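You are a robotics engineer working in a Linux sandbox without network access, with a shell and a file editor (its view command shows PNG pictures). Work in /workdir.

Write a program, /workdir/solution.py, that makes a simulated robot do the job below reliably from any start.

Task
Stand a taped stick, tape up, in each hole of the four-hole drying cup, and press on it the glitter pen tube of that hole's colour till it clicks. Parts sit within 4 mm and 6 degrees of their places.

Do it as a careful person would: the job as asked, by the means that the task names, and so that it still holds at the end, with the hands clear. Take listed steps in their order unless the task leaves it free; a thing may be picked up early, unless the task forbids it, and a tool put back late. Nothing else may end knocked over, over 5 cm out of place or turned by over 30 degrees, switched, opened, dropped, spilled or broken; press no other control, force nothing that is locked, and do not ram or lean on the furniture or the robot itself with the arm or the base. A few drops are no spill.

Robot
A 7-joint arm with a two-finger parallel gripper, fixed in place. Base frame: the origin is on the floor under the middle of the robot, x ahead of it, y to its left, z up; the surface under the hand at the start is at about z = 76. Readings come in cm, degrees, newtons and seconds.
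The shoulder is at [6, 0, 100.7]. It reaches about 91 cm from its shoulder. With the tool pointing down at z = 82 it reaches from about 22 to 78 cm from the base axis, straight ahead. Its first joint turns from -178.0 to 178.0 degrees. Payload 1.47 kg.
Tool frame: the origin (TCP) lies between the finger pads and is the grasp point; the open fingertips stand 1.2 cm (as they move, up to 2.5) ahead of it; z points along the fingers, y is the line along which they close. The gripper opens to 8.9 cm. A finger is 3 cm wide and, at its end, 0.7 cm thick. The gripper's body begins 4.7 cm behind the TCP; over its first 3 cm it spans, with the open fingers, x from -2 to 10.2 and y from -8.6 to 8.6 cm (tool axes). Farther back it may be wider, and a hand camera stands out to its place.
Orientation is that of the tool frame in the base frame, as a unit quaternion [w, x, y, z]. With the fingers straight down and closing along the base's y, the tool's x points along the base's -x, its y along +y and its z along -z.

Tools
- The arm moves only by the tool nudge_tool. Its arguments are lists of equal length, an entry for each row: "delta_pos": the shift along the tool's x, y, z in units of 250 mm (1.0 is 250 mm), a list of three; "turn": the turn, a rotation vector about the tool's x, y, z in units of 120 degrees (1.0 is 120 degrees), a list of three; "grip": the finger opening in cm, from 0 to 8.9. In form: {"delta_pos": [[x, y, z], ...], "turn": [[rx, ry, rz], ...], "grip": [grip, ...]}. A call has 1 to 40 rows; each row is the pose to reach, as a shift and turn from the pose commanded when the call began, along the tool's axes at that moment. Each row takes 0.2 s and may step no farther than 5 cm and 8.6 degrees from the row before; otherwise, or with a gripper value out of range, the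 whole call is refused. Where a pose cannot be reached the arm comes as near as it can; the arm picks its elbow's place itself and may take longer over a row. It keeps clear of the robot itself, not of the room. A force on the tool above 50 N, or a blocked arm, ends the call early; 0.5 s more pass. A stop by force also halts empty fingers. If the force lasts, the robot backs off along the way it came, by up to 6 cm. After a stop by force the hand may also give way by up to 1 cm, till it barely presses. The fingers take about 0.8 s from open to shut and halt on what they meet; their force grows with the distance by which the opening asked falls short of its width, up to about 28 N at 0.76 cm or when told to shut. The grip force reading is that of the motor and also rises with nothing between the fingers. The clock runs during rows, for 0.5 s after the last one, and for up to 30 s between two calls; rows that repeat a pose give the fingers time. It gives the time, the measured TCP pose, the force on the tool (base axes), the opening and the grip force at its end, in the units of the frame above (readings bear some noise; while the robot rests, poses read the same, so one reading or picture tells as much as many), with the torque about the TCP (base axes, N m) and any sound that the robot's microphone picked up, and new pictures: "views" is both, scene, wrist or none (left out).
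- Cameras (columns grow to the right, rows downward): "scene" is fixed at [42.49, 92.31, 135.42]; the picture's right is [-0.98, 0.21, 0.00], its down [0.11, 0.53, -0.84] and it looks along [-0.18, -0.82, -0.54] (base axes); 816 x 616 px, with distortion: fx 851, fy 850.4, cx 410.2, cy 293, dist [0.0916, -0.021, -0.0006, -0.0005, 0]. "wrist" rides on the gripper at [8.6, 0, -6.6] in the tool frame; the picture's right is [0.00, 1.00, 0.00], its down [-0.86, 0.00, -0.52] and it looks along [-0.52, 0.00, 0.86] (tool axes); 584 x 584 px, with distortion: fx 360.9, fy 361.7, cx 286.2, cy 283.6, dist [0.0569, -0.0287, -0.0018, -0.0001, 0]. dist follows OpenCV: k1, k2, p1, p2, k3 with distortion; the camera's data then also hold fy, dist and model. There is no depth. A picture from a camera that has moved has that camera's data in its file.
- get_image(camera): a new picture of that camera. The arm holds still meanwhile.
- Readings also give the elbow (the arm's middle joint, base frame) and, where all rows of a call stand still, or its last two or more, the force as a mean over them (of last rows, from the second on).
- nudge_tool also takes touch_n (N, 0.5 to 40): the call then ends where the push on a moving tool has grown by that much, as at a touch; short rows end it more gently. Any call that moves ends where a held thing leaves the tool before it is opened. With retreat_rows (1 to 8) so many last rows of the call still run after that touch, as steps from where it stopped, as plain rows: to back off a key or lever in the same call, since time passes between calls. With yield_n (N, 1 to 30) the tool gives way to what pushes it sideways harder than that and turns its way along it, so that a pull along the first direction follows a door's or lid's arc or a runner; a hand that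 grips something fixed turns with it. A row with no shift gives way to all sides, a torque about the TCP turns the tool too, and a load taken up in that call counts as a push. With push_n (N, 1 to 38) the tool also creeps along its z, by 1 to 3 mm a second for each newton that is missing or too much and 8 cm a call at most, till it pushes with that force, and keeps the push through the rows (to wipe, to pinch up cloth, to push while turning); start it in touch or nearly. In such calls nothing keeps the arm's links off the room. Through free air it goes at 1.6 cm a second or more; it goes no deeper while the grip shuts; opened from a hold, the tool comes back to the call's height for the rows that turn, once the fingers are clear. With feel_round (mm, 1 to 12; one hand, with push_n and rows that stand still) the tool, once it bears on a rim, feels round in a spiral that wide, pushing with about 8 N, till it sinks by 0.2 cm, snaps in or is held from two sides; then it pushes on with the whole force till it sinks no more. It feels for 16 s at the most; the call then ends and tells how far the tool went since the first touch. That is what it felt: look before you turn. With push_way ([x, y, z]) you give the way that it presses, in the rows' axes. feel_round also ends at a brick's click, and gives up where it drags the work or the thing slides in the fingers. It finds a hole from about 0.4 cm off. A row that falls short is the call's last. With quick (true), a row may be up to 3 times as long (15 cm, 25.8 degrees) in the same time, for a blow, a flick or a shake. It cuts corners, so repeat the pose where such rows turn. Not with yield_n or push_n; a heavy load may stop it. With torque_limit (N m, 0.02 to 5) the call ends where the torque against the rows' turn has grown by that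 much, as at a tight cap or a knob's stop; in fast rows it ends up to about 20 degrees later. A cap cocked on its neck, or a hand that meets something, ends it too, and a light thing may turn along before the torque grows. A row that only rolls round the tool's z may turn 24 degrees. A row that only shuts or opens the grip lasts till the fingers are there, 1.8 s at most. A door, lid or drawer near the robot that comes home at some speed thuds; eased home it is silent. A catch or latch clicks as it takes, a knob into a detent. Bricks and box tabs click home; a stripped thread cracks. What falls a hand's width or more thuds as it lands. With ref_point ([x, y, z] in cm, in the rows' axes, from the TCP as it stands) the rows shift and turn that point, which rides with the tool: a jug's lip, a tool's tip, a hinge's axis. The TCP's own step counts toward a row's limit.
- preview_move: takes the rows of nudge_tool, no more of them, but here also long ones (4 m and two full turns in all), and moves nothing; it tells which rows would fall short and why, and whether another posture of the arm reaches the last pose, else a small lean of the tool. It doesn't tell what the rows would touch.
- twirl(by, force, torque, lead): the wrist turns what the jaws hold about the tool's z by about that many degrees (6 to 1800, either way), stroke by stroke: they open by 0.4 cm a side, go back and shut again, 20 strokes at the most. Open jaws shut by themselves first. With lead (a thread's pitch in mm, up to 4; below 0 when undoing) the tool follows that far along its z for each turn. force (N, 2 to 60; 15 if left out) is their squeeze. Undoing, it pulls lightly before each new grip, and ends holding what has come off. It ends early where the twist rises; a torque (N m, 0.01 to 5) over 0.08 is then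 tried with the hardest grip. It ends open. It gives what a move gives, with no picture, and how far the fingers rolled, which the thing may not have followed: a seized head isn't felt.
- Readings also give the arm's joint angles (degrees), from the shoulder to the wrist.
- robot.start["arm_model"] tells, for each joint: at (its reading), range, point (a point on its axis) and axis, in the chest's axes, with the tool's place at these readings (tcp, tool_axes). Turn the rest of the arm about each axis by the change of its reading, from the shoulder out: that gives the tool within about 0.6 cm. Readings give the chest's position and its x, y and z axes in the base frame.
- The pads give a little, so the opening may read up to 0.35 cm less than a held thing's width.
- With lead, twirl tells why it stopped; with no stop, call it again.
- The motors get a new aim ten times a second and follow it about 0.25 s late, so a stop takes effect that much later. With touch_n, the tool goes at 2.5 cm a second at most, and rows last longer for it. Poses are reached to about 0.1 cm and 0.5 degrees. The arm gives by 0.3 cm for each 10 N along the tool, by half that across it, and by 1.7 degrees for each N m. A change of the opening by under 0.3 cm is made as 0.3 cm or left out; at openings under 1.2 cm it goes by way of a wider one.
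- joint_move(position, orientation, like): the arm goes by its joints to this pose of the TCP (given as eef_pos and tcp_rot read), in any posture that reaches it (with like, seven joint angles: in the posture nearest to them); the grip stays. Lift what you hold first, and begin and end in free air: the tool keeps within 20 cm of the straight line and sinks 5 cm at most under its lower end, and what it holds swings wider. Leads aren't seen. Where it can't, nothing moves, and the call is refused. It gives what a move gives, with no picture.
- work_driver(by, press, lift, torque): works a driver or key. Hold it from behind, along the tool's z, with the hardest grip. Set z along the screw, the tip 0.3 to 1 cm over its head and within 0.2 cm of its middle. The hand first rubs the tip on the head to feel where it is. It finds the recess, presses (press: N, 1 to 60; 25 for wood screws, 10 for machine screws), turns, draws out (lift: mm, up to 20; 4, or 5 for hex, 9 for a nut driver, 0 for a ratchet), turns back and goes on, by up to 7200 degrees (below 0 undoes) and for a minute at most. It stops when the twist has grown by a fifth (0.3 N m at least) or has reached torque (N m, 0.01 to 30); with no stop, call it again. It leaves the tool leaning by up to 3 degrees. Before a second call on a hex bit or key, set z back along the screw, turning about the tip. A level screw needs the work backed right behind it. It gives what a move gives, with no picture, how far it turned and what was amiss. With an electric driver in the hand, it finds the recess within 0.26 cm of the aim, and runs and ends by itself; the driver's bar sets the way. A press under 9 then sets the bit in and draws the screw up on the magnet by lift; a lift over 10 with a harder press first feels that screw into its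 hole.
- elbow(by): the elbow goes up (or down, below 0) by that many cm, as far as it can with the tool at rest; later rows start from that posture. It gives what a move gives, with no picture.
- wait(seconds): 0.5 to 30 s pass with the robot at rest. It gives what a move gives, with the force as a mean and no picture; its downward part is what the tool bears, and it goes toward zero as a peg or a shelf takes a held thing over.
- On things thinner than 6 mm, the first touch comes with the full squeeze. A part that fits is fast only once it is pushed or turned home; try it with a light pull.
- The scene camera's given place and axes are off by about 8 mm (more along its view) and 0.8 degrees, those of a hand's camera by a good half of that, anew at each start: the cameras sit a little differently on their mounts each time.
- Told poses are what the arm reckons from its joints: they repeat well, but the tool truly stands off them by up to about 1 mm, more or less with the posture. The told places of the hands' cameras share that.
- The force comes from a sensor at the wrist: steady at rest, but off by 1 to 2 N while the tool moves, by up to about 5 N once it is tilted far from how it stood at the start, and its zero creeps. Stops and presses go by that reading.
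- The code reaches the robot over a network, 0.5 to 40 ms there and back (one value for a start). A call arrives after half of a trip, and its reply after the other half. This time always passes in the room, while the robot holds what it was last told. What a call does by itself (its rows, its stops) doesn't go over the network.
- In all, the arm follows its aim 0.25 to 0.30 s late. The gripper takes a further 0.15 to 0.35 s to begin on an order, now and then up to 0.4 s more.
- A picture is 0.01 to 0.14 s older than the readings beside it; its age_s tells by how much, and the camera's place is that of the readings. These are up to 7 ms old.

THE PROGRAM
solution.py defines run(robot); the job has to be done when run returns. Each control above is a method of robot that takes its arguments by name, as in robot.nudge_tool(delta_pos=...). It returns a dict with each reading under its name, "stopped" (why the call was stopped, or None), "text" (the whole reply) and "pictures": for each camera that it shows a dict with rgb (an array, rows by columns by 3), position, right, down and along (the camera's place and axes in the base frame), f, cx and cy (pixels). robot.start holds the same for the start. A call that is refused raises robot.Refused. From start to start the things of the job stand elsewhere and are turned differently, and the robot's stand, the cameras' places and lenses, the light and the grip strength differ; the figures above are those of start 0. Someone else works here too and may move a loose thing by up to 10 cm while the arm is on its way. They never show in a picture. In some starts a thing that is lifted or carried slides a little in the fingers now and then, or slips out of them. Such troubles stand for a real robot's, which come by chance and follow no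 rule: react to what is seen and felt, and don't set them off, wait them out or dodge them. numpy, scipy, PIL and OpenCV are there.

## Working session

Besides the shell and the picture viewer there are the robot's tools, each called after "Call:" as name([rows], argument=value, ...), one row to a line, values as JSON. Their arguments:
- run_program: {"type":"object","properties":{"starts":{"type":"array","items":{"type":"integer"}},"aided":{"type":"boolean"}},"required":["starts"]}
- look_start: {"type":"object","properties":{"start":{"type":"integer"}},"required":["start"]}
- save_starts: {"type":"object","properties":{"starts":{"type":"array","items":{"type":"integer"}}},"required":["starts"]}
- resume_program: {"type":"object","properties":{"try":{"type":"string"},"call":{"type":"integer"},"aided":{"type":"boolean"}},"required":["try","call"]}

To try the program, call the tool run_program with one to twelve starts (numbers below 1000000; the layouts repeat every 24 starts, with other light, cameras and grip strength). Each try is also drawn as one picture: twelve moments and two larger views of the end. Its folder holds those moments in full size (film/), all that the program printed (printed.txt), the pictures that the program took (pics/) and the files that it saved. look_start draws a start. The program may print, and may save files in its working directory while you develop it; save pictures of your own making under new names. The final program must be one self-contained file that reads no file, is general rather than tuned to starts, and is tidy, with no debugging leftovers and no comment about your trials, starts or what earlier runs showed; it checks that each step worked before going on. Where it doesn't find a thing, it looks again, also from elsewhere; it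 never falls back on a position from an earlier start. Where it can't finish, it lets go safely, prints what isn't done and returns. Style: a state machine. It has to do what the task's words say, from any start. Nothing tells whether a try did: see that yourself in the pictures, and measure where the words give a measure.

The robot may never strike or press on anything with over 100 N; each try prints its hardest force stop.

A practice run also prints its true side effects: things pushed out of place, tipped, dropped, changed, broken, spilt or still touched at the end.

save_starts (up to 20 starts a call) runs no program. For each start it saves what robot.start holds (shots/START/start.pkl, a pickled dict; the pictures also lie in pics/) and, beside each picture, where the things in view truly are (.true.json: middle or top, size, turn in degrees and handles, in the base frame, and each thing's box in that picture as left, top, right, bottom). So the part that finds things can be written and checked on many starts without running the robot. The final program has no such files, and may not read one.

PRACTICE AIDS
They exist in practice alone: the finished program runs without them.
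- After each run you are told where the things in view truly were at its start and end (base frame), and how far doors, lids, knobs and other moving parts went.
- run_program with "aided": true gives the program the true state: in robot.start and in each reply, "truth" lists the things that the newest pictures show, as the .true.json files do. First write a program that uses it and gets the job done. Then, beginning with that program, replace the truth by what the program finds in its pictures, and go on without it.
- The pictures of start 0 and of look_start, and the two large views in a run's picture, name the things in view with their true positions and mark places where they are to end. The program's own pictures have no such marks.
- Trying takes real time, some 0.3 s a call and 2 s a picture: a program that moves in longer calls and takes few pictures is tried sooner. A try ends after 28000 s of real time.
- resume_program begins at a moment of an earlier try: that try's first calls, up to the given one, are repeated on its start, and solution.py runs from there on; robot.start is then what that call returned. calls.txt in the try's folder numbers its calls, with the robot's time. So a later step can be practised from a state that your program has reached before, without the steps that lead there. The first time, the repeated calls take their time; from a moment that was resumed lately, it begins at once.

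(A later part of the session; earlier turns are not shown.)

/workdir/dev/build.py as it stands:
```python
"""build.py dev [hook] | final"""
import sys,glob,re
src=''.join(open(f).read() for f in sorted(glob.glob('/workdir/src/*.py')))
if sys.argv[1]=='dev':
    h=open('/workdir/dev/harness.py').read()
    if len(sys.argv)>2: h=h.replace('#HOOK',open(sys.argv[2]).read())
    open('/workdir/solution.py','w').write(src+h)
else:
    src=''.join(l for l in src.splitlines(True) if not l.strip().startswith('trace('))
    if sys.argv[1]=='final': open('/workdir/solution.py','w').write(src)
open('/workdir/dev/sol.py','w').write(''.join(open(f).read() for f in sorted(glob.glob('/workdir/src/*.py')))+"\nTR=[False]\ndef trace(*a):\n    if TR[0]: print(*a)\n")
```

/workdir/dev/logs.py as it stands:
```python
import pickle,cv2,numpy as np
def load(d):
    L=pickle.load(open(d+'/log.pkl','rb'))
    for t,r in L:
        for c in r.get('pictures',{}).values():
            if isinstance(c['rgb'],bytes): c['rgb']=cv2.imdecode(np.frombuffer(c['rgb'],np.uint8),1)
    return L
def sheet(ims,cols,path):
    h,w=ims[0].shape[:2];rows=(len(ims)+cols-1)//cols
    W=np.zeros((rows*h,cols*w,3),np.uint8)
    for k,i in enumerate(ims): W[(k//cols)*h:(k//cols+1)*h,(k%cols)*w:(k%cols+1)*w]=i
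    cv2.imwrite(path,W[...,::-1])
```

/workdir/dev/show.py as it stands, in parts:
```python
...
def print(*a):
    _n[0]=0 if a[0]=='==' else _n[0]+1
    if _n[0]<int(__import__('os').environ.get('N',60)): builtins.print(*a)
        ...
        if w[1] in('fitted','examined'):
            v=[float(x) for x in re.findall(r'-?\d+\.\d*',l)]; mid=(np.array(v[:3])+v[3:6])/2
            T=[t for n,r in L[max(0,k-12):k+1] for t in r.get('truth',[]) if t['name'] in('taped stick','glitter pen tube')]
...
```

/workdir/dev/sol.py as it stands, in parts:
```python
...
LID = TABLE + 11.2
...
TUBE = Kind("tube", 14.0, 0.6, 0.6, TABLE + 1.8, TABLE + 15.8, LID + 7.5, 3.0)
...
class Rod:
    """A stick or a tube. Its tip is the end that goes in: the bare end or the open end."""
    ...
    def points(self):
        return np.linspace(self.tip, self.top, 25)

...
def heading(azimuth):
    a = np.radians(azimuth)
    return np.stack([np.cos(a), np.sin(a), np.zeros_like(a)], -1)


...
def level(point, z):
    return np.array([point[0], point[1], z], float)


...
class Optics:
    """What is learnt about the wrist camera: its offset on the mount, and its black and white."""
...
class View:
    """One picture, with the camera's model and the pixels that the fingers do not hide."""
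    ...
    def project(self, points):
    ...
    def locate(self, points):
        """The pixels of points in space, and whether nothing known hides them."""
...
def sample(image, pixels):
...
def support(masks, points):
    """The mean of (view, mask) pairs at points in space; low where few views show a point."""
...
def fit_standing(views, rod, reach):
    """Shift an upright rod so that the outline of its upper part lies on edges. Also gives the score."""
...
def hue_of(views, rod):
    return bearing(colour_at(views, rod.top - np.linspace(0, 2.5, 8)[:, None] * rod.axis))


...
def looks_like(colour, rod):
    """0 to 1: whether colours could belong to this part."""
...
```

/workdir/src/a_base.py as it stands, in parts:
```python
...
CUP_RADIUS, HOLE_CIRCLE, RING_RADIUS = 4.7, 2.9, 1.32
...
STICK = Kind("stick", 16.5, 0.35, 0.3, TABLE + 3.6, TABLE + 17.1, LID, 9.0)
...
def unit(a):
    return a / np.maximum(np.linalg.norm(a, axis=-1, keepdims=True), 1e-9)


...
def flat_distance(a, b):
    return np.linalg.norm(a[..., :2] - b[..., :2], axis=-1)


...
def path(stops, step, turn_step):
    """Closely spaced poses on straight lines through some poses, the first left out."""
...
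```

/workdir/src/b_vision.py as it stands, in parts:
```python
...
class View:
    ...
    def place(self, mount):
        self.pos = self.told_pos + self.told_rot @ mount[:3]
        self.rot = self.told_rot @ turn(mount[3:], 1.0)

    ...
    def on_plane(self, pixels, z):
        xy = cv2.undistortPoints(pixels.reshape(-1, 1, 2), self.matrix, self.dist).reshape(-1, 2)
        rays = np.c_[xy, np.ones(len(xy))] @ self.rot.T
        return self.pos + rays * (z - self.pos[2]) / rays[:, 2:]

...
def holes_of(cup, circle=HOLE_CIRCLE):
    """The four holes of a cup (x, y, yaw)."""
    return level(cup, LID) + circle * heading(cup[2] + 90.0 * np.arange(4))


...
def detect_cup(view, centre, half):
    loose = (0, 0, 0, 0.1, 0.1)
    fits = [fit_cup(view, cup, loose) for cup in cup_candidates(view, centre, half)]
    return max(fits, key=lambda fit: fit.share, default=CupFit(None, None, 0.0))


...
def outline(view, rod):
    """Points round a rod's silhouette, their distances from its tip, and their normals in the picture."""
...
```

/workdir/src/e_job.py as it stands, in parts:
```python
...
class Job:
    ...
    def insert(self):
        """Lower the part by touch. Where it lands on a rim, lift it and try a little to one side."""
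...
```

```bash
cd /workdir && N=45 python dev/show.py runs/015_start1[13] | cut -c1-160
```

```text
== runs/015_start11
156 ! the part slipped out of the fingers ('tube', 'orange')
216 ! the part slipped out of the fingers ('tube', 'red')
230 PICK_FALLEN ('tube', 'red')
245 examined [50.6 26.2 76.6] 0.68 | err [ 0.16 -0.04  0.04] az 150 tilt 89.8 true yaw -120.0 tilt 90
245 side grasp 90 2.00 1.60
250 touched True 0.15
263 probe [0. 0. 0.] True [46.92 42.4  93.7 ] [0.8, -0.8, 0.1]
267 pressed True 16.00
285 ! the part slipped out of the fingers ('tube', 'teal')
345 ! the part slipped out of the fingers ('tube', 'yellow')
373 fitted [59.8 50.6 82.5] 0.61/0.34 | err [13.08  8.19 -3.87] az -129 tilt 52.7 true yaw -44.0 tilt 0
373 PICK_FALLEN ('tube', 'yellow')
388 examined [60.6 50.  82.4] 0.22 | err [13.85  7.63 -4.  ] az -122 tilt 52.1 true yaw -44.0 tilt 0
388 ! the fallen part does not show from near  ('tube', 'yellow')
415 fitted [44.3 18.3 83. ] 0.61/0.41 | err [ -1.39 -18.43  -3.4 ] az 0 tilt 0.0 true yaw -41.0 tilt 0
422 ! the part is not where it was ('tube', 'yellow')
436 fitted [57.1 31.2 82.2] 0.65/0.33 | err [ 7.96 -7.84 -4.25] az -178 tilt 29.7 true yaw -38.0 tilt 0
436 PICK_FALLEN ('tube', 'yellow')
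451 examined [59.3 30.1 79.4] 0.22 | err [10.17 -8.89 -7.04] az 176 tilt 32.9 true yaw -38.0 tilt 0
451 ! the fallen part does not show from near  ('tube', 'yellow')
479 fitted [56.7 47.7 83.2] 0.63/0.46 | err [ 9.98  5.35 -3.2 ] az -91 tilt 20.4 true yaw -44.0 tilt 0
479 PICK_FALLEN ('tube', 'yellow')
494 examined [57.6 48.6 79.8] 0.28 | err [10.88  6.18 -6.61] az -71 tilt 28.8 true yaw -44.0 tilt 0
494 ! the fallen part does not show from near  ('tube', 'yellow')
509 fitted [57.4 30.3 82.6] 0.59/0.35 | err [ 8.32 -8.7  -3.85] az 168 tilt 35.5 true yaw -38.0 tilt 0
509 PICK_FALLEN ('tube', 'yellow')
524 examined [55.8 30.3 80.3] 0.21 | err [ 6.7  -8.7  -6.06] az 167 tilt 36.2 true yaw -38.0 tilt 0
524 ! the fallen part does not show from near  ('tube', 'yellow')
552 fitted [58.3 47.5 87.5] 0.62/0.38 | err [9.24 8.54 1.12] az -122 tilt 42.0 true yaw -38.0 tilt 0
552 STATE VERIFY None
565 END clock 904.70 cpu 60.06
Not done: tube of the yellow hole
== runs/015_start13
155 ! the part slipped out of the fingers ('tube', 'yellow')
191 probe [0. 0. 0.] False [53.4  43.05 94.7 ] [-0.1, 0.3, 0.9]
194 probe [0.25 0.   0.  ] False [53.72 42.96 94.67] [-0.3, 0.1, 0.9]
197 probe [0.13 0.22 0.  ] False [53.6  43.27 94.67] [-0.3, -0.1, 0.8]
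200 probe [-0.12  0.22  0.  ] False [53.31 43.23 94.68] [-0.1, 0.2, 0.4]
203 probe [-0.25  0.    0.  ] False [53.13 43.01 94.68] [0.1, -0.3, 0.6]
229 ! the part slipped out of the fingers ('tube', 'red')
289 ! the part slipped out of the fingers ('tube', 'teal')
303 PICK_FALLEN ('tube', 'teal')
317 examined [53.5 32.  76.7] 0.60 | err [-0.05  0.01  0.06] az 156 tilt 90.1 true yaw -113.0 tilt 90
317 side grasp 62 2.76 1.60
322 touched True 0.04
325 EVENT stopped in row 4: the held thing left the tool; the commanded pose is now the measured one [] [47.35, 34.52, 90.59]
325 ! the part slipped out of the fingers ('tube', 'teal')
339 PICK_FALLEN ('tube', 'teal')
353 examined [52.7 33.2 76.7] 0.60 | err [0.  0.  0.1] az 153 tilt 90.2 true yaw -116.0 tilt 90
353 side grasp 62 2.76 1.60
358 touched True -0.09
361 EVENT stopped in row 6: the held thing left the tool; the commanded pose is now the measured one ['heard: thud'] [46.64, 36.25, 95.14]
361 ! the part slipped out of the fingers ('tube', 'teal')
375 PICK_FALLEN ('tube', 'orange')
382 ! the hand did not get to its place ('tube', 'orange')
396 PICK_FALLEN ('tube', 'orange')
403 ! the hand did not get to its place ('tube', 'orange')
417 PICK_FALLEN ('tube', 'orange')
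424 ! the hand did not get to its place ('tube', 'orange')
438 PICK_FALLEN ('tube', 'teal')
452 examined [50.5 35.6 76.7] 0.61 | err [0.05 0.01 0.09] az 151 tilt 89.9 true yaw -119.0 tilt 90
452 side grasp 75 2.40 1.60
457 touched True -0.08
463 EVENT stopped in row 2: the held thing left the tool; the commanded pose is now the measured one ['heard: thud'] [58.29, 30.61, 109.9]
463 ! the part slipped out of the fingers ('tube', 'teal')
510 PICK_FALLEN ('tube', 'orange')
517 ! the hand did not get to its place ('tube', 'orange')
531 PICK_FALLEN ('tube', 'orange')
538 ! the hand did not get to its place ('tube', 'orange')
552 PICK_FALLEN ('tube', 'orange')
559 ! the hand did not get to its place ('tube', 'orange')
573 STATE VERIFY None
586 END clock 977.70 cpu 76.02
Not done: tube of the orange hole
```

```bash
cd /workdir && awk '$1>=155 && $1<=200 || $1>=283 && $1<=310' runs/015_start12/out.txt | grep -v "STATE\|cup \|delivery" | cut -c1-230; python - <<'E'
import sys; sys.path.insert(0,'dev')
from logs import *
L=load('runs/015_start12')
for k in (169,176,297,306):
    print(k,[(t['centre'],t['tilt']) for n,r in L[k-3:k+1] for t in r.get('truth',[]) if t['name']=='glitter pen tube'][-4:])
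ks=[k for k in range(155,177) if L[k][1]['pictures']]
sheet([L[k][1]['pictures']['wrist']['rgb'] for k in (ks[0],ks[5],ks[-2],ks[-1])],2,'tmp/a.png')
E
```

```text
155 EVENT HOOK: the held thing left the tool [] [46.19, 29.77, 109.63]
155 TROUBLE the part slipped out of the fingers
169 slot [49.28 24.03 91.8 ] 4.06 0.41
169 slot [45.91 27.02 91.8 ] 179.91 0.74
169 slot [42.8  29.85 91.8 ] 50.52 0.64
169 slot [39.71 32.65 91.8 ] 24.55 0.60
169 loose ('red', ([49.28, 24.03, 91.8 ]), 4) ('orange', ([39.71, 32.65, 91.8 ]), 25) ('yellow', ([42.8 , 29.85, 91.8 ]), 51) ('teal', ([45.91, 27.02, 91.8 ]), 180)
170 room 0.00 0.55 30.00
173 standing [49.71 24.67 91.8 ] 0.55 7.16 4.06 [1]
176 standing [50.07 24.57 91.8 ] 0.50 48.90 4.06 [0]
176 TROUBLE the part is not where it was
190 slot [49.3  24.07 91.8 ] 4.39 0.40
190 slot [45.94 27.   91.8 ] 179.92 0.75
190 slot [42.81 29.85 91.8 ] 49.69 0.65
190 slot [39.67 32.6  91.8 ] 22.66 0.67
190 loose ('red', ([49.3 , 24.07, 91.8 ]), 4) ('orange', ([39.67, 32.6 , 91.8 ]), 23) ('yellow', ([42.81, 29.85, 91.8 ]), 50) ('teal', ([45.94, 27.  , 91.8 ]), 180)
191 room 0.00 0.55 30.00
194 standing [49.68 24.64 91.8 ] 0.55 8.63 4.39 [1]
197 standing [50.05 24.57 91.8 ] 0.50 48.63 4.39 [0]
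197 TROUBLE the part is not where it was
283 EVENT HOOK: the held thing left the tool [] [44.37, 33.34, 109.58]
283 TROUBLE the part slipped out of the fingers
297 slot [48.83 24.4  91.8 ] 9.94 0.41
297 slot [45.89 27.06 91.8 ] 179.89 0.75
297 slot [43.1  30.04 91.8 ] 45.39 0.38
297 slot [39.16 32.37 91.8 ] 44.27 0.38
297 slot [63.1  -3.61 91.8 ] 0.00 0.00
297 slot [60.93 -0.48 91.8 ] 36.80 0.14
297 slot [58.06  3.16 91.8 ] 40.11 0.14
297 slot [55.03  6.37 91.8 ] 38.27 0.28
297 loose ('red', ([48.83, 24.4 , 91.8 ]), 10) ('orange', ([39.16, 32.37, 91.8 ]), 44) ('teal', ([45.89, 27.06, 91.8 ]), 180)
298 room 0.00 0.60 0.00
301 standing [38.4  32.54 91.8 ] 0.56 34.71 44.27 [1]
304 standing [38.82 32.93 91.8 ] 0.35 44.37 44.27 [1]
307 TROUBLE the fingers did not close on the part
169 [([45.9, 27.1, 84.8], 0), ([39.6, 32.6, 84.8], 0), ([52.2, 24.5, 78.4], 106), ([42.7, 29.9, 84.8], 0)]
176 [([45.9, 27.1, 84.8], 0), ([39.6, 32.6, 84.8], 0), ([52.2, 24.5, 78.4], 106), ([42.7, 29.9, 84.8], 0)]
297 [([45.9, 27.1, 84.8], 0), ([46.1, 33.7, 83.0], 0), ([52.2, 24.5, 78.4], 105), ([47.0, 45.9, 98.7], 0)]
306 [([45.9, 27.1, 84.8], 0), ([46.1, 33.7, 83.0], 0), ([52.2, 24.5, 78.4], 105), ([47.0, 45.9, 98.7], 0)]
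```

View /workdir/tmp/a.png

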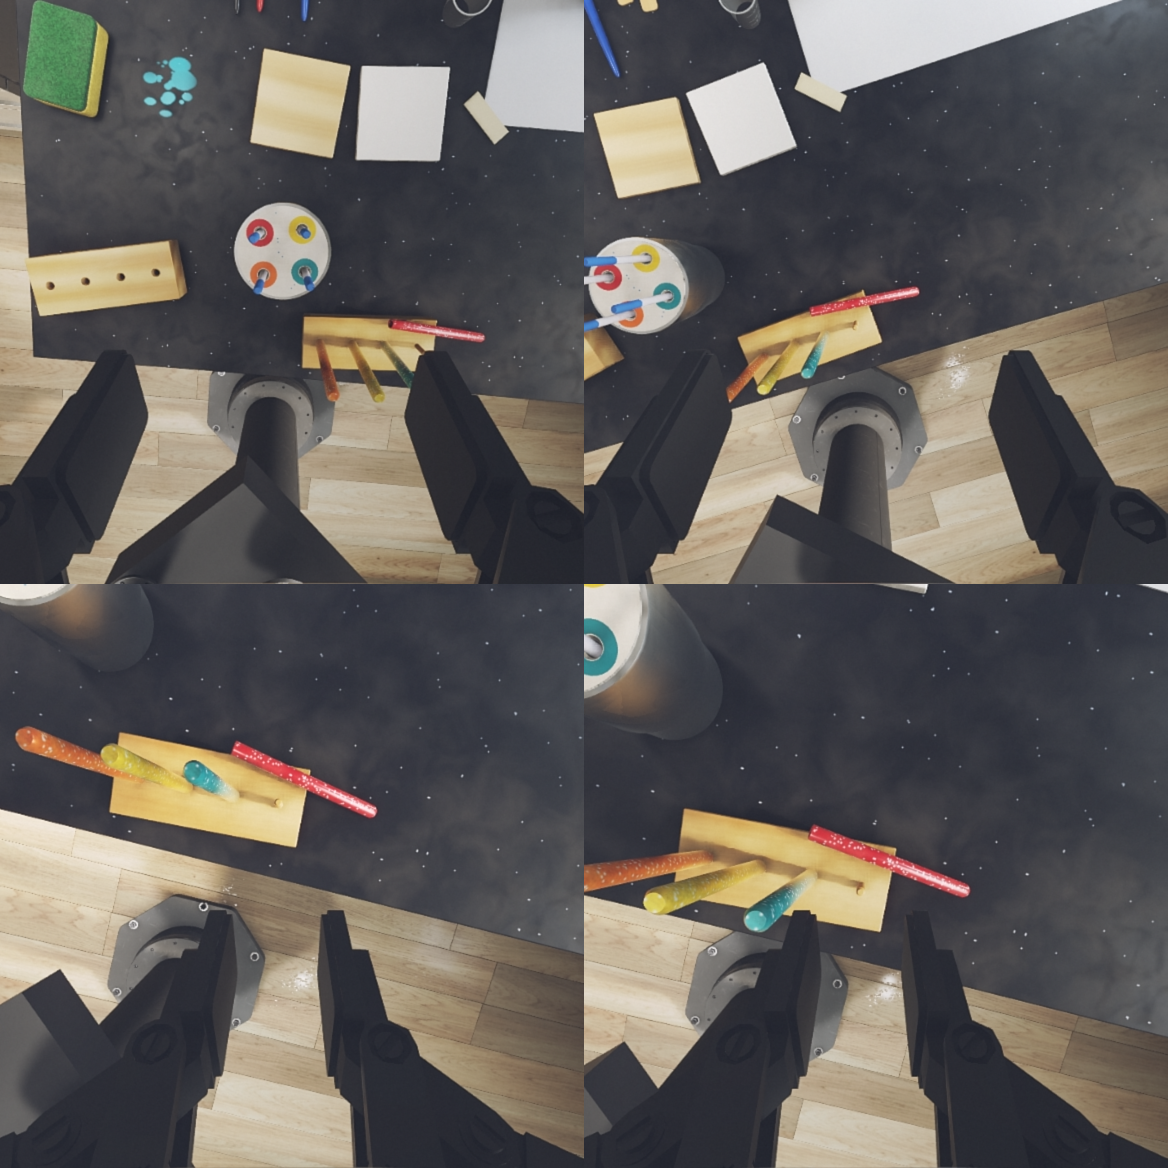

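```bash
cd /workdir && cat > dev/rec.py <<'E'
import sys,re,glob; sys.path.insert(0,'/workdir/dev')
import sol; from sol import *
from logs import load,sheet
np.set_printoptions(precision=2,suppress=True,linewidth=200)
nums=lambda l:[float(x) for x in re.findall(r'-?\d+\.\d*',l)]
class Rec:
    def __init__(s,d):
        s.d=d; s.L=L=load(d); s.lines=[l.split() for l in open(d+'/out.txt') if l[:1].isdigit()]
        m=nums(' '.join([l for l in s.lines if l[1]=='mount'][0][2:])); s.cup=np.array(m[6:9])
        s.optics=o=Optics(); o.mount=np.array(m[:6])
        k=int([l for l in s.lines if l[1]=='calib'][0][0]); v=View(L[k][1],'wrist',o)
        o.black=np.percentile(v.rgb,.5,(0,1)); o.white=np.median(sample(v.rgb,v.project(level(s.cup,LID)+heading(np.arange(0,360,15.)))),0)
        s.surveys=[int(l[0]) for l in s.lines if l[1]=='loose']
    def pics(s,k,n): return [j for j in range(k+1) if 'wrist' in s.L[j][1]['pictures']][-n:]
    def views(s,k,n=6): return [View(s.L[j][1],'wrist',s.optics) for j in s.pics(k,n)]
    def truth(s,k,name,n=6):
        T=[]
        for j in s.pics(k,n)[::-1]:
            for t in s.L[j][1]['truth']:
                if t['name']==name and not any(np.linalg.norm(np.subtract(t['centre'],u['centre']))<.5 for u in T): T.append(t)
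        return T
E
cat > tmp/slots.py <<'E'
sys_path=__import__('sys').path; sys_path.insert(0,'/workdir/dev')
from rec import *
import pickle
rows=[]
for d in sorted(glob.glob('runs/01[3-5]_*')):
    R=Rec(d); T0=R.truth(R.surveys[0],'glitter pen tube'); seen=set()
    for k in R.surveys:
        T=R.truth(k,'glitter pen tube'); key=tuple(sorted(tuple(np.round(t['centre'])) for t in T))
        if key in seen: continue
        seen.add(key); V=R.views(k)
        for t0 in T0:
            dist=min([np.linalg.norm(np.subtract(t['centre'],t0['centre'])) for t in T]+[99])
            rod,sc=fit_standing(V,Rod(TUBE,level(t0['centre'],TUBE.stock_top)),.6)
            hue=hue_of(V,rod); rod.hue=hue
            per=sorted(fit_standing([v],rod,0.01)[1] for v in V if v.locate(rod.top)[1])
            masks=[(v,looks_like(v.colour,rod).astype(np.float32)) for v in V]
            sup=support(masks,rod.points()[8:-1]).mean()
            rows.append((dist<.5,sc,np.median(per),per[1] if len(per)>1 else 0,sup,hue,dist))
A=np.array(rows); pickle.dump(A,open('tmp/slots.pkl','wb'))
for name,i in (('mean',1),('median',2),('second',3),('support',4)):
    print(name,'true',np.sort(A[A[:,0]==1,i])[:6],'false',np.sort(A[A[:,0]==0,i])[-8:])
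print((A[:,0]==1).sum(),(A[:,0]==0).sum())
E
python dev/build.py none; time python tmp/slots.py
```

```text
mean true [0.43 0.44 0.45 0.45 0.45 0.46] false [0.36 0.38 0.38 0.39 0.41 0.41 0.42 0.42]
median true [0.45 0.5  0.5  0.5  0.51 0.51] false [0.38 0.38 0.38 0.39 0.4  0.47 0.5  0.54]
second true [0.43 0.44 0.45 0.45 0.5  0.5 ] false [0.4  0.41 0.42 0.42 0.43 0.47 0.5  0.54]
support true [0.47 0.49 0.53 0.56 0.64 0.67] false [0.8  0.81 0.81 0.81 0.89 0.89 0.91 0.91]
90 70
real	0m19.050s
user	0m18.213s
sys	0m0.892s
```

```bash
cd /workdir && cat > tmp/slots.py <<'E'
sys_path=__import__('sys').path; sys_path.insert(0,'/workdir/dev')
from rec import *
import pickle
def ridge(views,rod,lo,half,usehue,q):
    S=[]
    spine=rod.top-np.linspace(0.5,lo,20)[:,None]*rod.axis
    for v in views:
        side=unit(np.cross(rod.axis,rod.middle-v.pos))*rod.kind.radius
        px,seen=v.locate(spine)
        e=v.project(spine+side)-px; n=unit(e)
        ins=np.mean([sample(v.colour,px+t*e) for t in(-.5,0,.5)],0)
        j=np.min([np.linalg.norm(ins-sample(v.colour,px+s*(e+2*n)),axis=-1) for s in(1,-1)],0)
        s=j/(j+half)
        if usehue: s=s*looks_like(ins,rod)
        S.append(np.where(seen,s,np.nan))
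    S=np.array(S); ok=np.isfinite(S).sum(1)>=8
    per=np.sort(np.nanmean(S[ok],1))
    return per.mean() if q is None else np.percentile(per,q)
rows=[];names=[(lo,half,u,q) for lo in(5,10) for half in(8,) for u in(0,1) for q in(None,25,50)]
for d in sorted(glob.glob('runs/01[0-5]_*')):
    try: R=Rec(d)
    except Exception as e: continue
    if not R.surveys: continue
    T0=R.truth(R.surveys[0],'glitter pen tube'); seen=set()
    for k in R.surveys:
        T=R.truth(k,'glitter pen tube'); key=tuple(sorted(tuple(np.round(t['centre'])) for t in T))
        if key in seen: continue
        seen.add(key); V=R.views(k)
        for t0 in T0:
            dist=min([np.linalg.norm(np.subtract(t['centre'],t0['centre'])) for t in T]+[99])
            rod,sc=fit_standing(V,Rod(TUBE,level(t0['centre'],TUBE.stock_top)),.6)
            hue=hue_of(V,rod); rod.hue=hue
            rows.append((dist<.5,sc,hue,dist,int(d[5:8]),int(d[14:]),k,*[ridge(V,rod,*n) for n in names]))
A=np.array(rows); pickle.dump(A,open('tmp/slots.pkl','wb'))
for i,name in enumerate(names):
    print(name,'true',np.sort(A[A[:,0]==1,7+i])[:6],'false',np.sort(A[A[:,0]==0,7+i])[-6:])
print((A[:,0]==1).sum(),(A[:,0]==0).sum())
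E
time python tmp/slots.py 2>&1 | grep -v Warn
```

```text
(5, 8, 0, None) true [0.68 0.68 0.68 0.69 0.7  0.7 ] false [0.55 0.55 0.56 0.56 0.57 0.71]
(5, 8, 0, 25) true [0.54 0.57 0.59 0.59 0.6  0.62] false [0.36 0.36 0.37 0.4  0.4  0.64]
(5, 8, 0, 50) true [0.67 0.68 0.7  0.71 0.71 0.72] false [0.53 0.54 0.55 0.56 0.56 0.7 ]
(5, 8, 1, None) true [0.58 0.59 0.62 0.65 0.65 0.65] false [0.4  0.41 0.41 0.42 0.42 0.68]
(5, 8, 1, 25) true [0.43 0.53 0.54 0.55 0.56 0.57] false [0.3  0.3  0.32 0.35 0.37 0.62]
(5, 8, 1, 50) true [0.67 0.68 0.7  0.7  0.7  0.7 ] false [0.41 0.48 0.49 0.5  0.5  0.7 ]
(10, 8, 0, None) true [0.64 0.64 0.66 0.66 0.66 0.66] false [0.54 0.55 0.56 0.63 0.64 0.67]
(10, 8, 0, 25) true [0.55 0.55 0.57 0.58 0.6  0.61] false [0.43 0.43 0.43 0.48 0.51 0.61]
(10, 8, 0, 50) true [0.65 0.67 0.67 0.67 0.67 0.67] false [0.51 0.57 0.58 0.61 0.62 0.62]
(10, 8, 1, None) true [0.27 0.29 0.3  0.39 0.44 0.45] false [0.36 0.37 0.4  0.41 0.42 0.66]
(10, 8, 1, 25) true [0.   0.   0.   0.24 0.3  0.3 ] false [0.29 0.3  0.3  0.32 0.39 0.61]
(10, 8, 1, 50) true [0.24 0.28 0.29 0.42 0.43 0.45] false [0.37 0.38 0.38 0.41 0.5  0.62]
104 76
real	0m19.932s
user	0m18.911s
sys	0m0.953s
```

```bash
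cd /workdir && python - <<'E'
import pickle,numpy as np
np.set_printoptions(precision=2,suppress=True,linewidth=200)
A=pickle.load(open('tmp/slots.pkl','rb'))
F=A[A[:,0]==0]; print(F[np.argsort(-F[:,12])[:3]][:,[1,2,3,4,5,6,10,12]])
E
grep -n "fallen\|fitted\|outline\|slot\|loose" runs/015_start14/out.txt | sed -n 6,16p | cut -c1-200
```

```text
[[  0.36  22.16   1.33  15.    11.   170.     0.68   0.7 ]
 [  0.27  32.43   4.25  14.     8.   476.     0.4    0.5 ]
 [  0.28  30.62   4.5   14.     8.   591.     0.42   0.5 ]]
90:170 slot [74.5  10.91 91.8 ] 0.67 0.46
91:170 slot [72.65 14.77 91.8 ] -4.25 0.19
92:170 slot [72.   18.75 91.8 ] 44.86 0.47
93:170 slot [70.71 22.73 91.8 ] 18.67 0.45
94:170 loose ('red', ([74.5 , 10.91, 91.8 ]), 1) ('orange', ([70.71, 22.73, 91.8 ]), 19) ('yellow', ([72.  , 18.75, 91.8 ]), 45)
100:170 fallen [70.66 14.4  80.25] [70.66 14.4  94.25] 0.57
101:170 outline 0.29
104:183 slot [74.86 10.96 91.8 ] -1.18 0.56
105:183 slot [72.65 14.58 91.8 ] 30.95 0.21
106:183 slot [72.25 18.88 91.8 ] 44.16 0.63
107:183 slot [70.27 22.71 91.8 ] 17.90 0.52
```

```bash
cd /workdir && cat > tmp/err.py <<'E'
sys_path=__import__('sys').path; sys_path.insert(0,'/workdir/dev')
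from rec import *
for d in sorted(glob.glob('runs/01[0-5]_*')):
    R=Rec(d); k=R.surveys[0]; T0=R.truth(k,'glitter pen tube')+R.truth(k,'taped stick')
    l=' '.join([l for l in R.lines if l[1]=='loose'][0]); P=np.array(nums(l)).reshape(-1,3)
    e=[min(flat_distance(p,np.array(t['centre'])) for t in T0) for p in P]
    print(d[5:],np.array(e),'misfit',[l for l in R.lines if l[1]=='mount'][0][-1])
R=Rec('runs/015_start14'); V=R.views(170); ims=[]
for v,j in zip(V,R.pics(170,6)):
    c=v.project(np.array([73,17,85.])).astype(int); x0,y0=np.clip(c-60,0,584-120)
    im=cv2.resize(R.L[j][1]['pictures']['wrist']['rgb'][y0:y0+120,x0:x0+120],None,fx=3,fy=3,interpolation=cv2.INTER_CUBIC)
    for t in R.truth(170,'glitter pen tube'):
        p=(v.project(outline(v,Rod(TUBE,level(t['centre'],91.8)))[0])-[x0,y0]+.5)*3-.5
        for q in p[::3]: cv2.circle(im,tuple(int(round(z)) for z in q),0,(255,255,255),-1)
    ims.append(im)
sheet(ims,3,'tmp/a.png')
E
python tmp/err.py
```

```text
Traceback (most recent call last):
  File "/workdir/tmp/err.py", line 4, in <module>
    R=Rec(d); k=R.surveys[0]; T0=R.truth(k,'glitter pen tube')+R.truth(k,'taped stick')
                ~~~~~~~~~^^^
IndexError: list index out of range
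```

View /workdir/tmp/a.png

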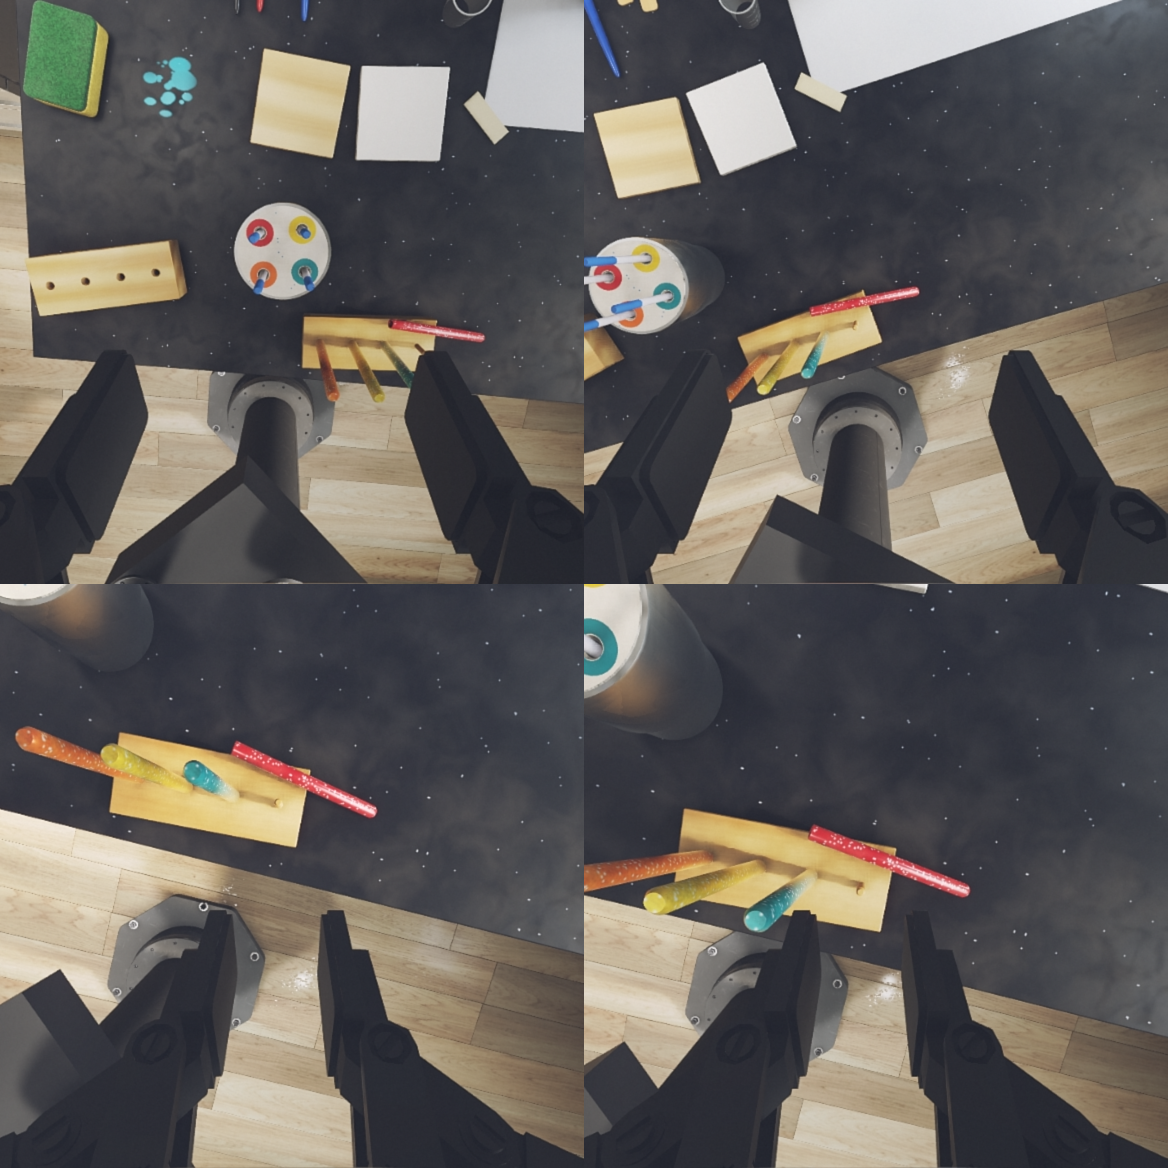

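```bash
cd /workdir && sed -i "s/01\[0-5\]/01[3-5]/" tmp/err.py && python tmp/err.py
```

```text
013_start2 [0.11 0.1  0.1  0.13 0.16 0.12 0.13 0.15] misfit 0.01
013_start3 [0.04 0.19 0.09 0.06 0.07 0.08 0.09 0.07] misfit 0.02
013_start5 [0.07 0.04 0.05 0.09 0.07 0.03 0.07 0.08] misfit 0.01
013_start6 [0.12 0.13 0.11 0.04 0.14 0.13 0.18 0.09] misfit 0.02
014_start10 [0.   0.05 0.07 0.09 0.11 0.11 0.05 0.08] misfit 0.01
014_start7 [0.03 0.02 0.06 0.04 0.05 0.03 0.05 0.04] misfit 0.01
014_start8 [0.11 0.13 0.06 0.1  0.12 0.15 0.09 0.1 ] misfit 0.02
014_start9 [ 0.2   0.16  0.04 27.69  0.11  0.04  0.01  0.08] misfit 0.02
015_start11 [0.13 0.13 0.08 0.11 0.19 0.08 0.14 0.12] misfit 0.02
015_start12 [0.04 0.12 0.04 0.04 0.04 0.09 0.04 0.06] misfit 0.01
015_start13 [0.12 0.16 0.09 0.16 0.11 0.13 0.19 0.16] misfit 0.02
015_start14 [0.49 0.55 0.26 0.12 0.84 0.43 0.55 0.71] misfit 0.02
```

View /workdir/tmp/a.png

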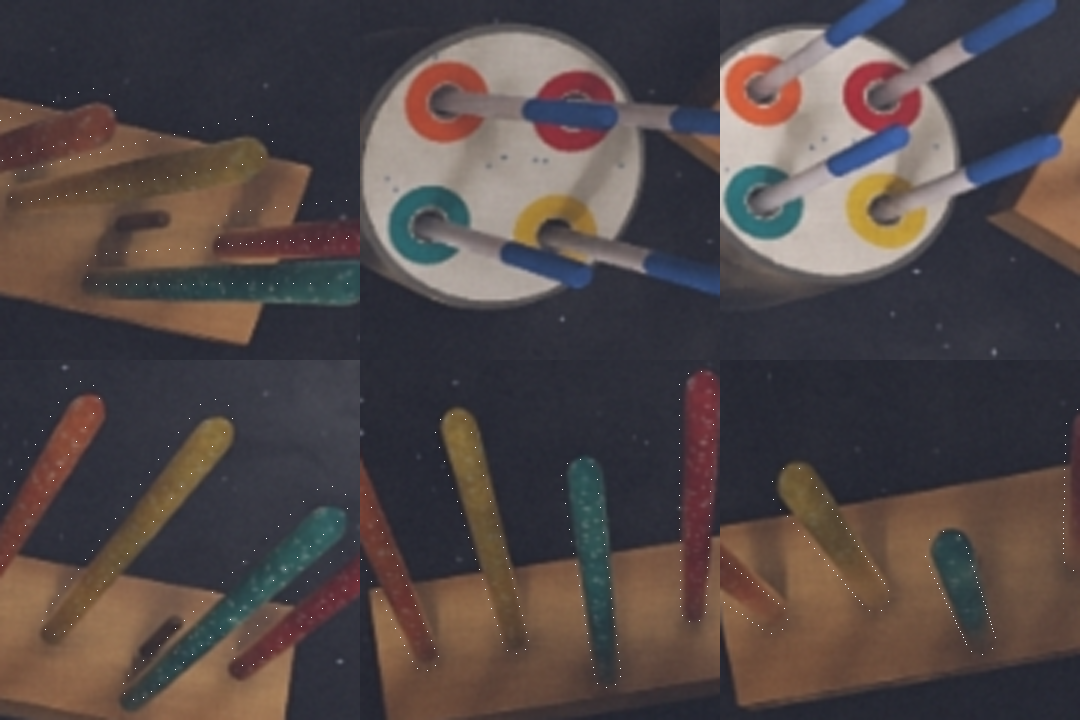

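```bash
cd /workdir && head -32 runs/015_start14/out.txt | grep -v STATE | cut -c1-260; head -24 runs/014_start9/out.txt | grep "loose\|mount" | cut -c1-330
```

```text
4 find cup [55.96 31.41  5.01] 1.00
6 calib view [55.94 31.5   5.24] 1.00
9 calib view [55.94 31.56  5.  ] 1.00
11 calib view [55.97 31.54  4.95] 1.00
13 calib view [55.96 31.49  4.98] 1.00
16 calib view [56.01 31.49  5.02] 1.00
16 mount [ 0.45 -0.06 -0.7  -0.33 -1.06  1.29] [55.93 31.52  3.64] 0.02
30 cup [-0.07  0.05 -0.1 ] 1.00 1.00
30 slot [74.42 10.9  91.8 ] -0.30 0.45
30 slot [73.24 14.77 91.8 ] 172.09 0.43
30 slot [71.89 18.74 91.8 ] 43.93 0.47
30 slot [70.69 22.73 91.8 ] 17.54 0.45
30 loose (None, ([39.72, 43.98, 93.1 ]), -140) (None, ([36.44, 46.23, 93.1 ]), -140) (None, ([46.48, 38.67, 93.1 ]), -140) (None, ([43.06, 41.09, 93.1 ]), -140) ('red', ([74.42, 10.9 , 91.8 ]), 0) ('orange', ([70.69, 22.73, 91.8 ]), 18) ('yellow', ([71.89, 18.
31 room 0.00 0.57 15.00
34 standing [46.73 38.82 93.1 ] 0.81 -138.91 -140.00 [1]
37 standing [46.66 38.9  93.1 ] 0.72 -137.70 -140.00 [1]
41 delivery 0.00 0 0.60
46 cup [-0.16 -0.08  0.08] 1.00 1.00
46 tip [-0.06  0.06  0.  ] 0.75 [287.51 314.63] True
49 cup [0.13 0.24 0.04] 0.45 0.44
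52 probe [0. 0. 0.] True [58.64 31.69 86.18] [0.3, -0.3, -0.1]
53 inserted True 0.00 [0.3, -0.3, 1.5]
58 standing [58.87 31.67 94.7 ] 0.65 -138.80 -140.00 [1]
16 mount [-0.05  0.18  0.06 -0.11  0.61 -0.92] [50.45 49.41 68.66] 0.02
30 loose (None, ([27.5, 54.2, 93.1]), -140) (None, ([30.43, 51.26, 93.1 ]), -140) (None, ([33.38, 48.26, 93.1 ]), -140) (None, ([64.49, 60.62, 93.1 ]), -140) ('red', ([71.49, 28.18, 91.8 ]), 1) ('orange', ([60.03, 33.27, 91.8 ]), 22) ('yellow', ([63.91, 31.6 , 91.8 ]), 48) ('teal', ([67.76, 29.95, 91.8 ]), 167)
```

```bash
cd /workdir && cat > tmp/mkset.py <<'E'
import sys; sys.path.insert(0,'/workdir/dev')
import pickle,glob,os,numpy as np
out={}
for d in sorted(glob.glob('runs/0*')):
    if not os.path.exists(d+'/log.pkl') or int(d[5:8])<7: continue
    L=pickle.load(open(d+'/log.pkl','rb')); n=int(d[14:])
    P=[r for t,r in L[1:] if 'wrist' in r.get('pictures',{})]
    first=[]
    for r in P:
        if r['width']<8: break
        first.append(r)
    if n not in out and len(first)>=11: out[n]=first
    print(n,len(first),end='; ')
pickle.dump(out,open('tmp/first.pkl','wb')); print(len(out))
for n in (24,48,2):
    print([np.round(r['eef_pos']).tolist() for r in out[n]])
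E
python tmp/mkset.py
```

```text
24 0; 25 0; 26 0; 27 0; 28 0; 29 0; 30 0; 31 0; 32 0; 33 0; 34 0; 35 0; 1 0; 36 0; 37 0; 38 0; 39 0; 40 0; 41 0; 42 0; 43 0; 45 0; 46 0; 47 0; 48 12; 49 12; 50 12; 53 12; 56 12; 61 12; 50 0; 50 12; 53 12; 2 12; 3 12; 5 12; 6 12; 10 12; 7 12; 8 12; 9 12; 11 12; 12 12; 13 12; 14 12; 18Traceback (most recent call last):
  File "/workdir/tmp/mkset.py", line 16, in <module>
    print([np.round(r['eef_pos']).tolist() for r in out[n]])
                                                    ~~~^^^
KeyError: 24
```

```bash
cd /workdir && cat > tmp/cal.py <<'E'
import sys; sys.path.insert(0,'/workdir/dev')
from rec import *
import pickle
D=pickle.load(open('tmp/first.pkl','rb'))
def calib(views,fits,wp,ws):
    n=len(views)
    def misfit(x):
        errors=[wp*x[:6],2.0*x[9:10],(ws or 1)*x[11:]]
        for i,(view,fit) in enumerate(zip(views,fits)):
            view.place(x[:6]); ring,pixels=fit.edges
            ring=(ring+int(round((fit.cup[2]-fits[0].cup[2])/90)))%4
            sh=np.r_[x[11+2*i:13+2*i],0] if ws else 0
            errors.append(flat_distance(view.on_plane(pixels,LID+x[9])+sh,holes_of(x[6:9])[ring])-x[10])
        return np.concatenate(errors)
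    m=2*n if ws else 0
    f=least_squares(misfit,np.r_[np.zeros(6),fits[0].cup,0,RING_RADIUS,np.zeros(m)],loss='soft_l1',f_scale=.05,x_scale=[1]*8+[20,1,1]+[1]*m)
    return f.x[:6],f.x[6:9]
res={}
for n,P in D.items():
    for r in P:
        c=r['pictures']['wrist']; c['rgb']=cv2.imdecode(np.frombuffer(c['rgb'],np.uint8),1)
    T={}
    for r in P:
        for t in r['truth']: T[tuple(t['centre'])]=t
    cup=[t for t in T.values() if 'cup' in t['name'] and 'four' in t['name']][0]
    V=[View(r,'wrist',Optics()) for r in P[1:12]]
    F=[detect_cup(v,cup['centre'],20) for v in V]
    ok=[i for i in range(11) if F[i].share>.6]
    line=''
    for name,idx,wp,ws in (('old',ok[:5],.05,0),('all',ok,.05,0),('all.3',ok,.3,0),('5n',ok[:5],.14,1.4),('alln',ok,.14,1.4),('alln3',ok,.14,4)):
        m,c=calib([V[i] for i in idx],[F[i] for i in idx],wp,ws)
        for v in V: v.place(m)
        e=[];sc=[]
        for t in T.values():
            if t['name'] in('taped stick','glitter pen tube'):
                kind=STICK if 'stick' in t['name'] else TUBE
                rod,s=fit_standing(V[5:],Rod(kind,level(t['centre'],kind.stock_top)),.7); e.append(flat_distance(rod.top,np.array(t['centre']))); sc.append(s)
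        res.setdefault(name,[]).append((max(e),np.mean(sc),abs((c[2]-cup['yaw'])%90-45),flat_distance(c,np.array(cup['centre']))))
    print(n,len(ok),end='; ')
    P.clear()
print()
for k,v in res.items(): v=np.array(v); print(k,'mean',v.mean(0).round(3).tolist(),'max',v.max(0),'minscore',v[:,1].min().round(2))
E
time python tmp/cal.py
```

```text
48 11; 49 11; 50 11; 53 11; 56 11; 61 11; 2 11; 3 11; 5 11; 6 11; 10 11; 7 11; 8 11; 9 11; 11 11; 12 11; 13 11; 14 11; 
old mean [0.215, 0.698, 0.445, 0.082] max [0.82 0.76 1.36 0.2 ] minscore 0.51
all mean [0.126, 0.719, 0.26, 0.081] max [0.26 0.77 0.49 0.2 ] minscore 0.65
all.3 mean [0.125, 0.719, 0.259, 0.081] max [0.26 0.77 0.48 0.2 ] minscore 0.65
5n mean [0.141, 0.715, 0.247, 0.081] max [0.28 0.77 0.68 0.2 ] minscore 0.65
alln mean [0.117, 0.72, 0.263, 0.078] max [0.21 0.77 0.46 0.19] minscore 0.65
alln3 mean [0.122, 0.72, 0.261, 0.08] max [0.25 0.77 0.48 0.2 ] minscore 0.65
real	0m36.639s
user	1m2.226s
sys	0m0.423s
```

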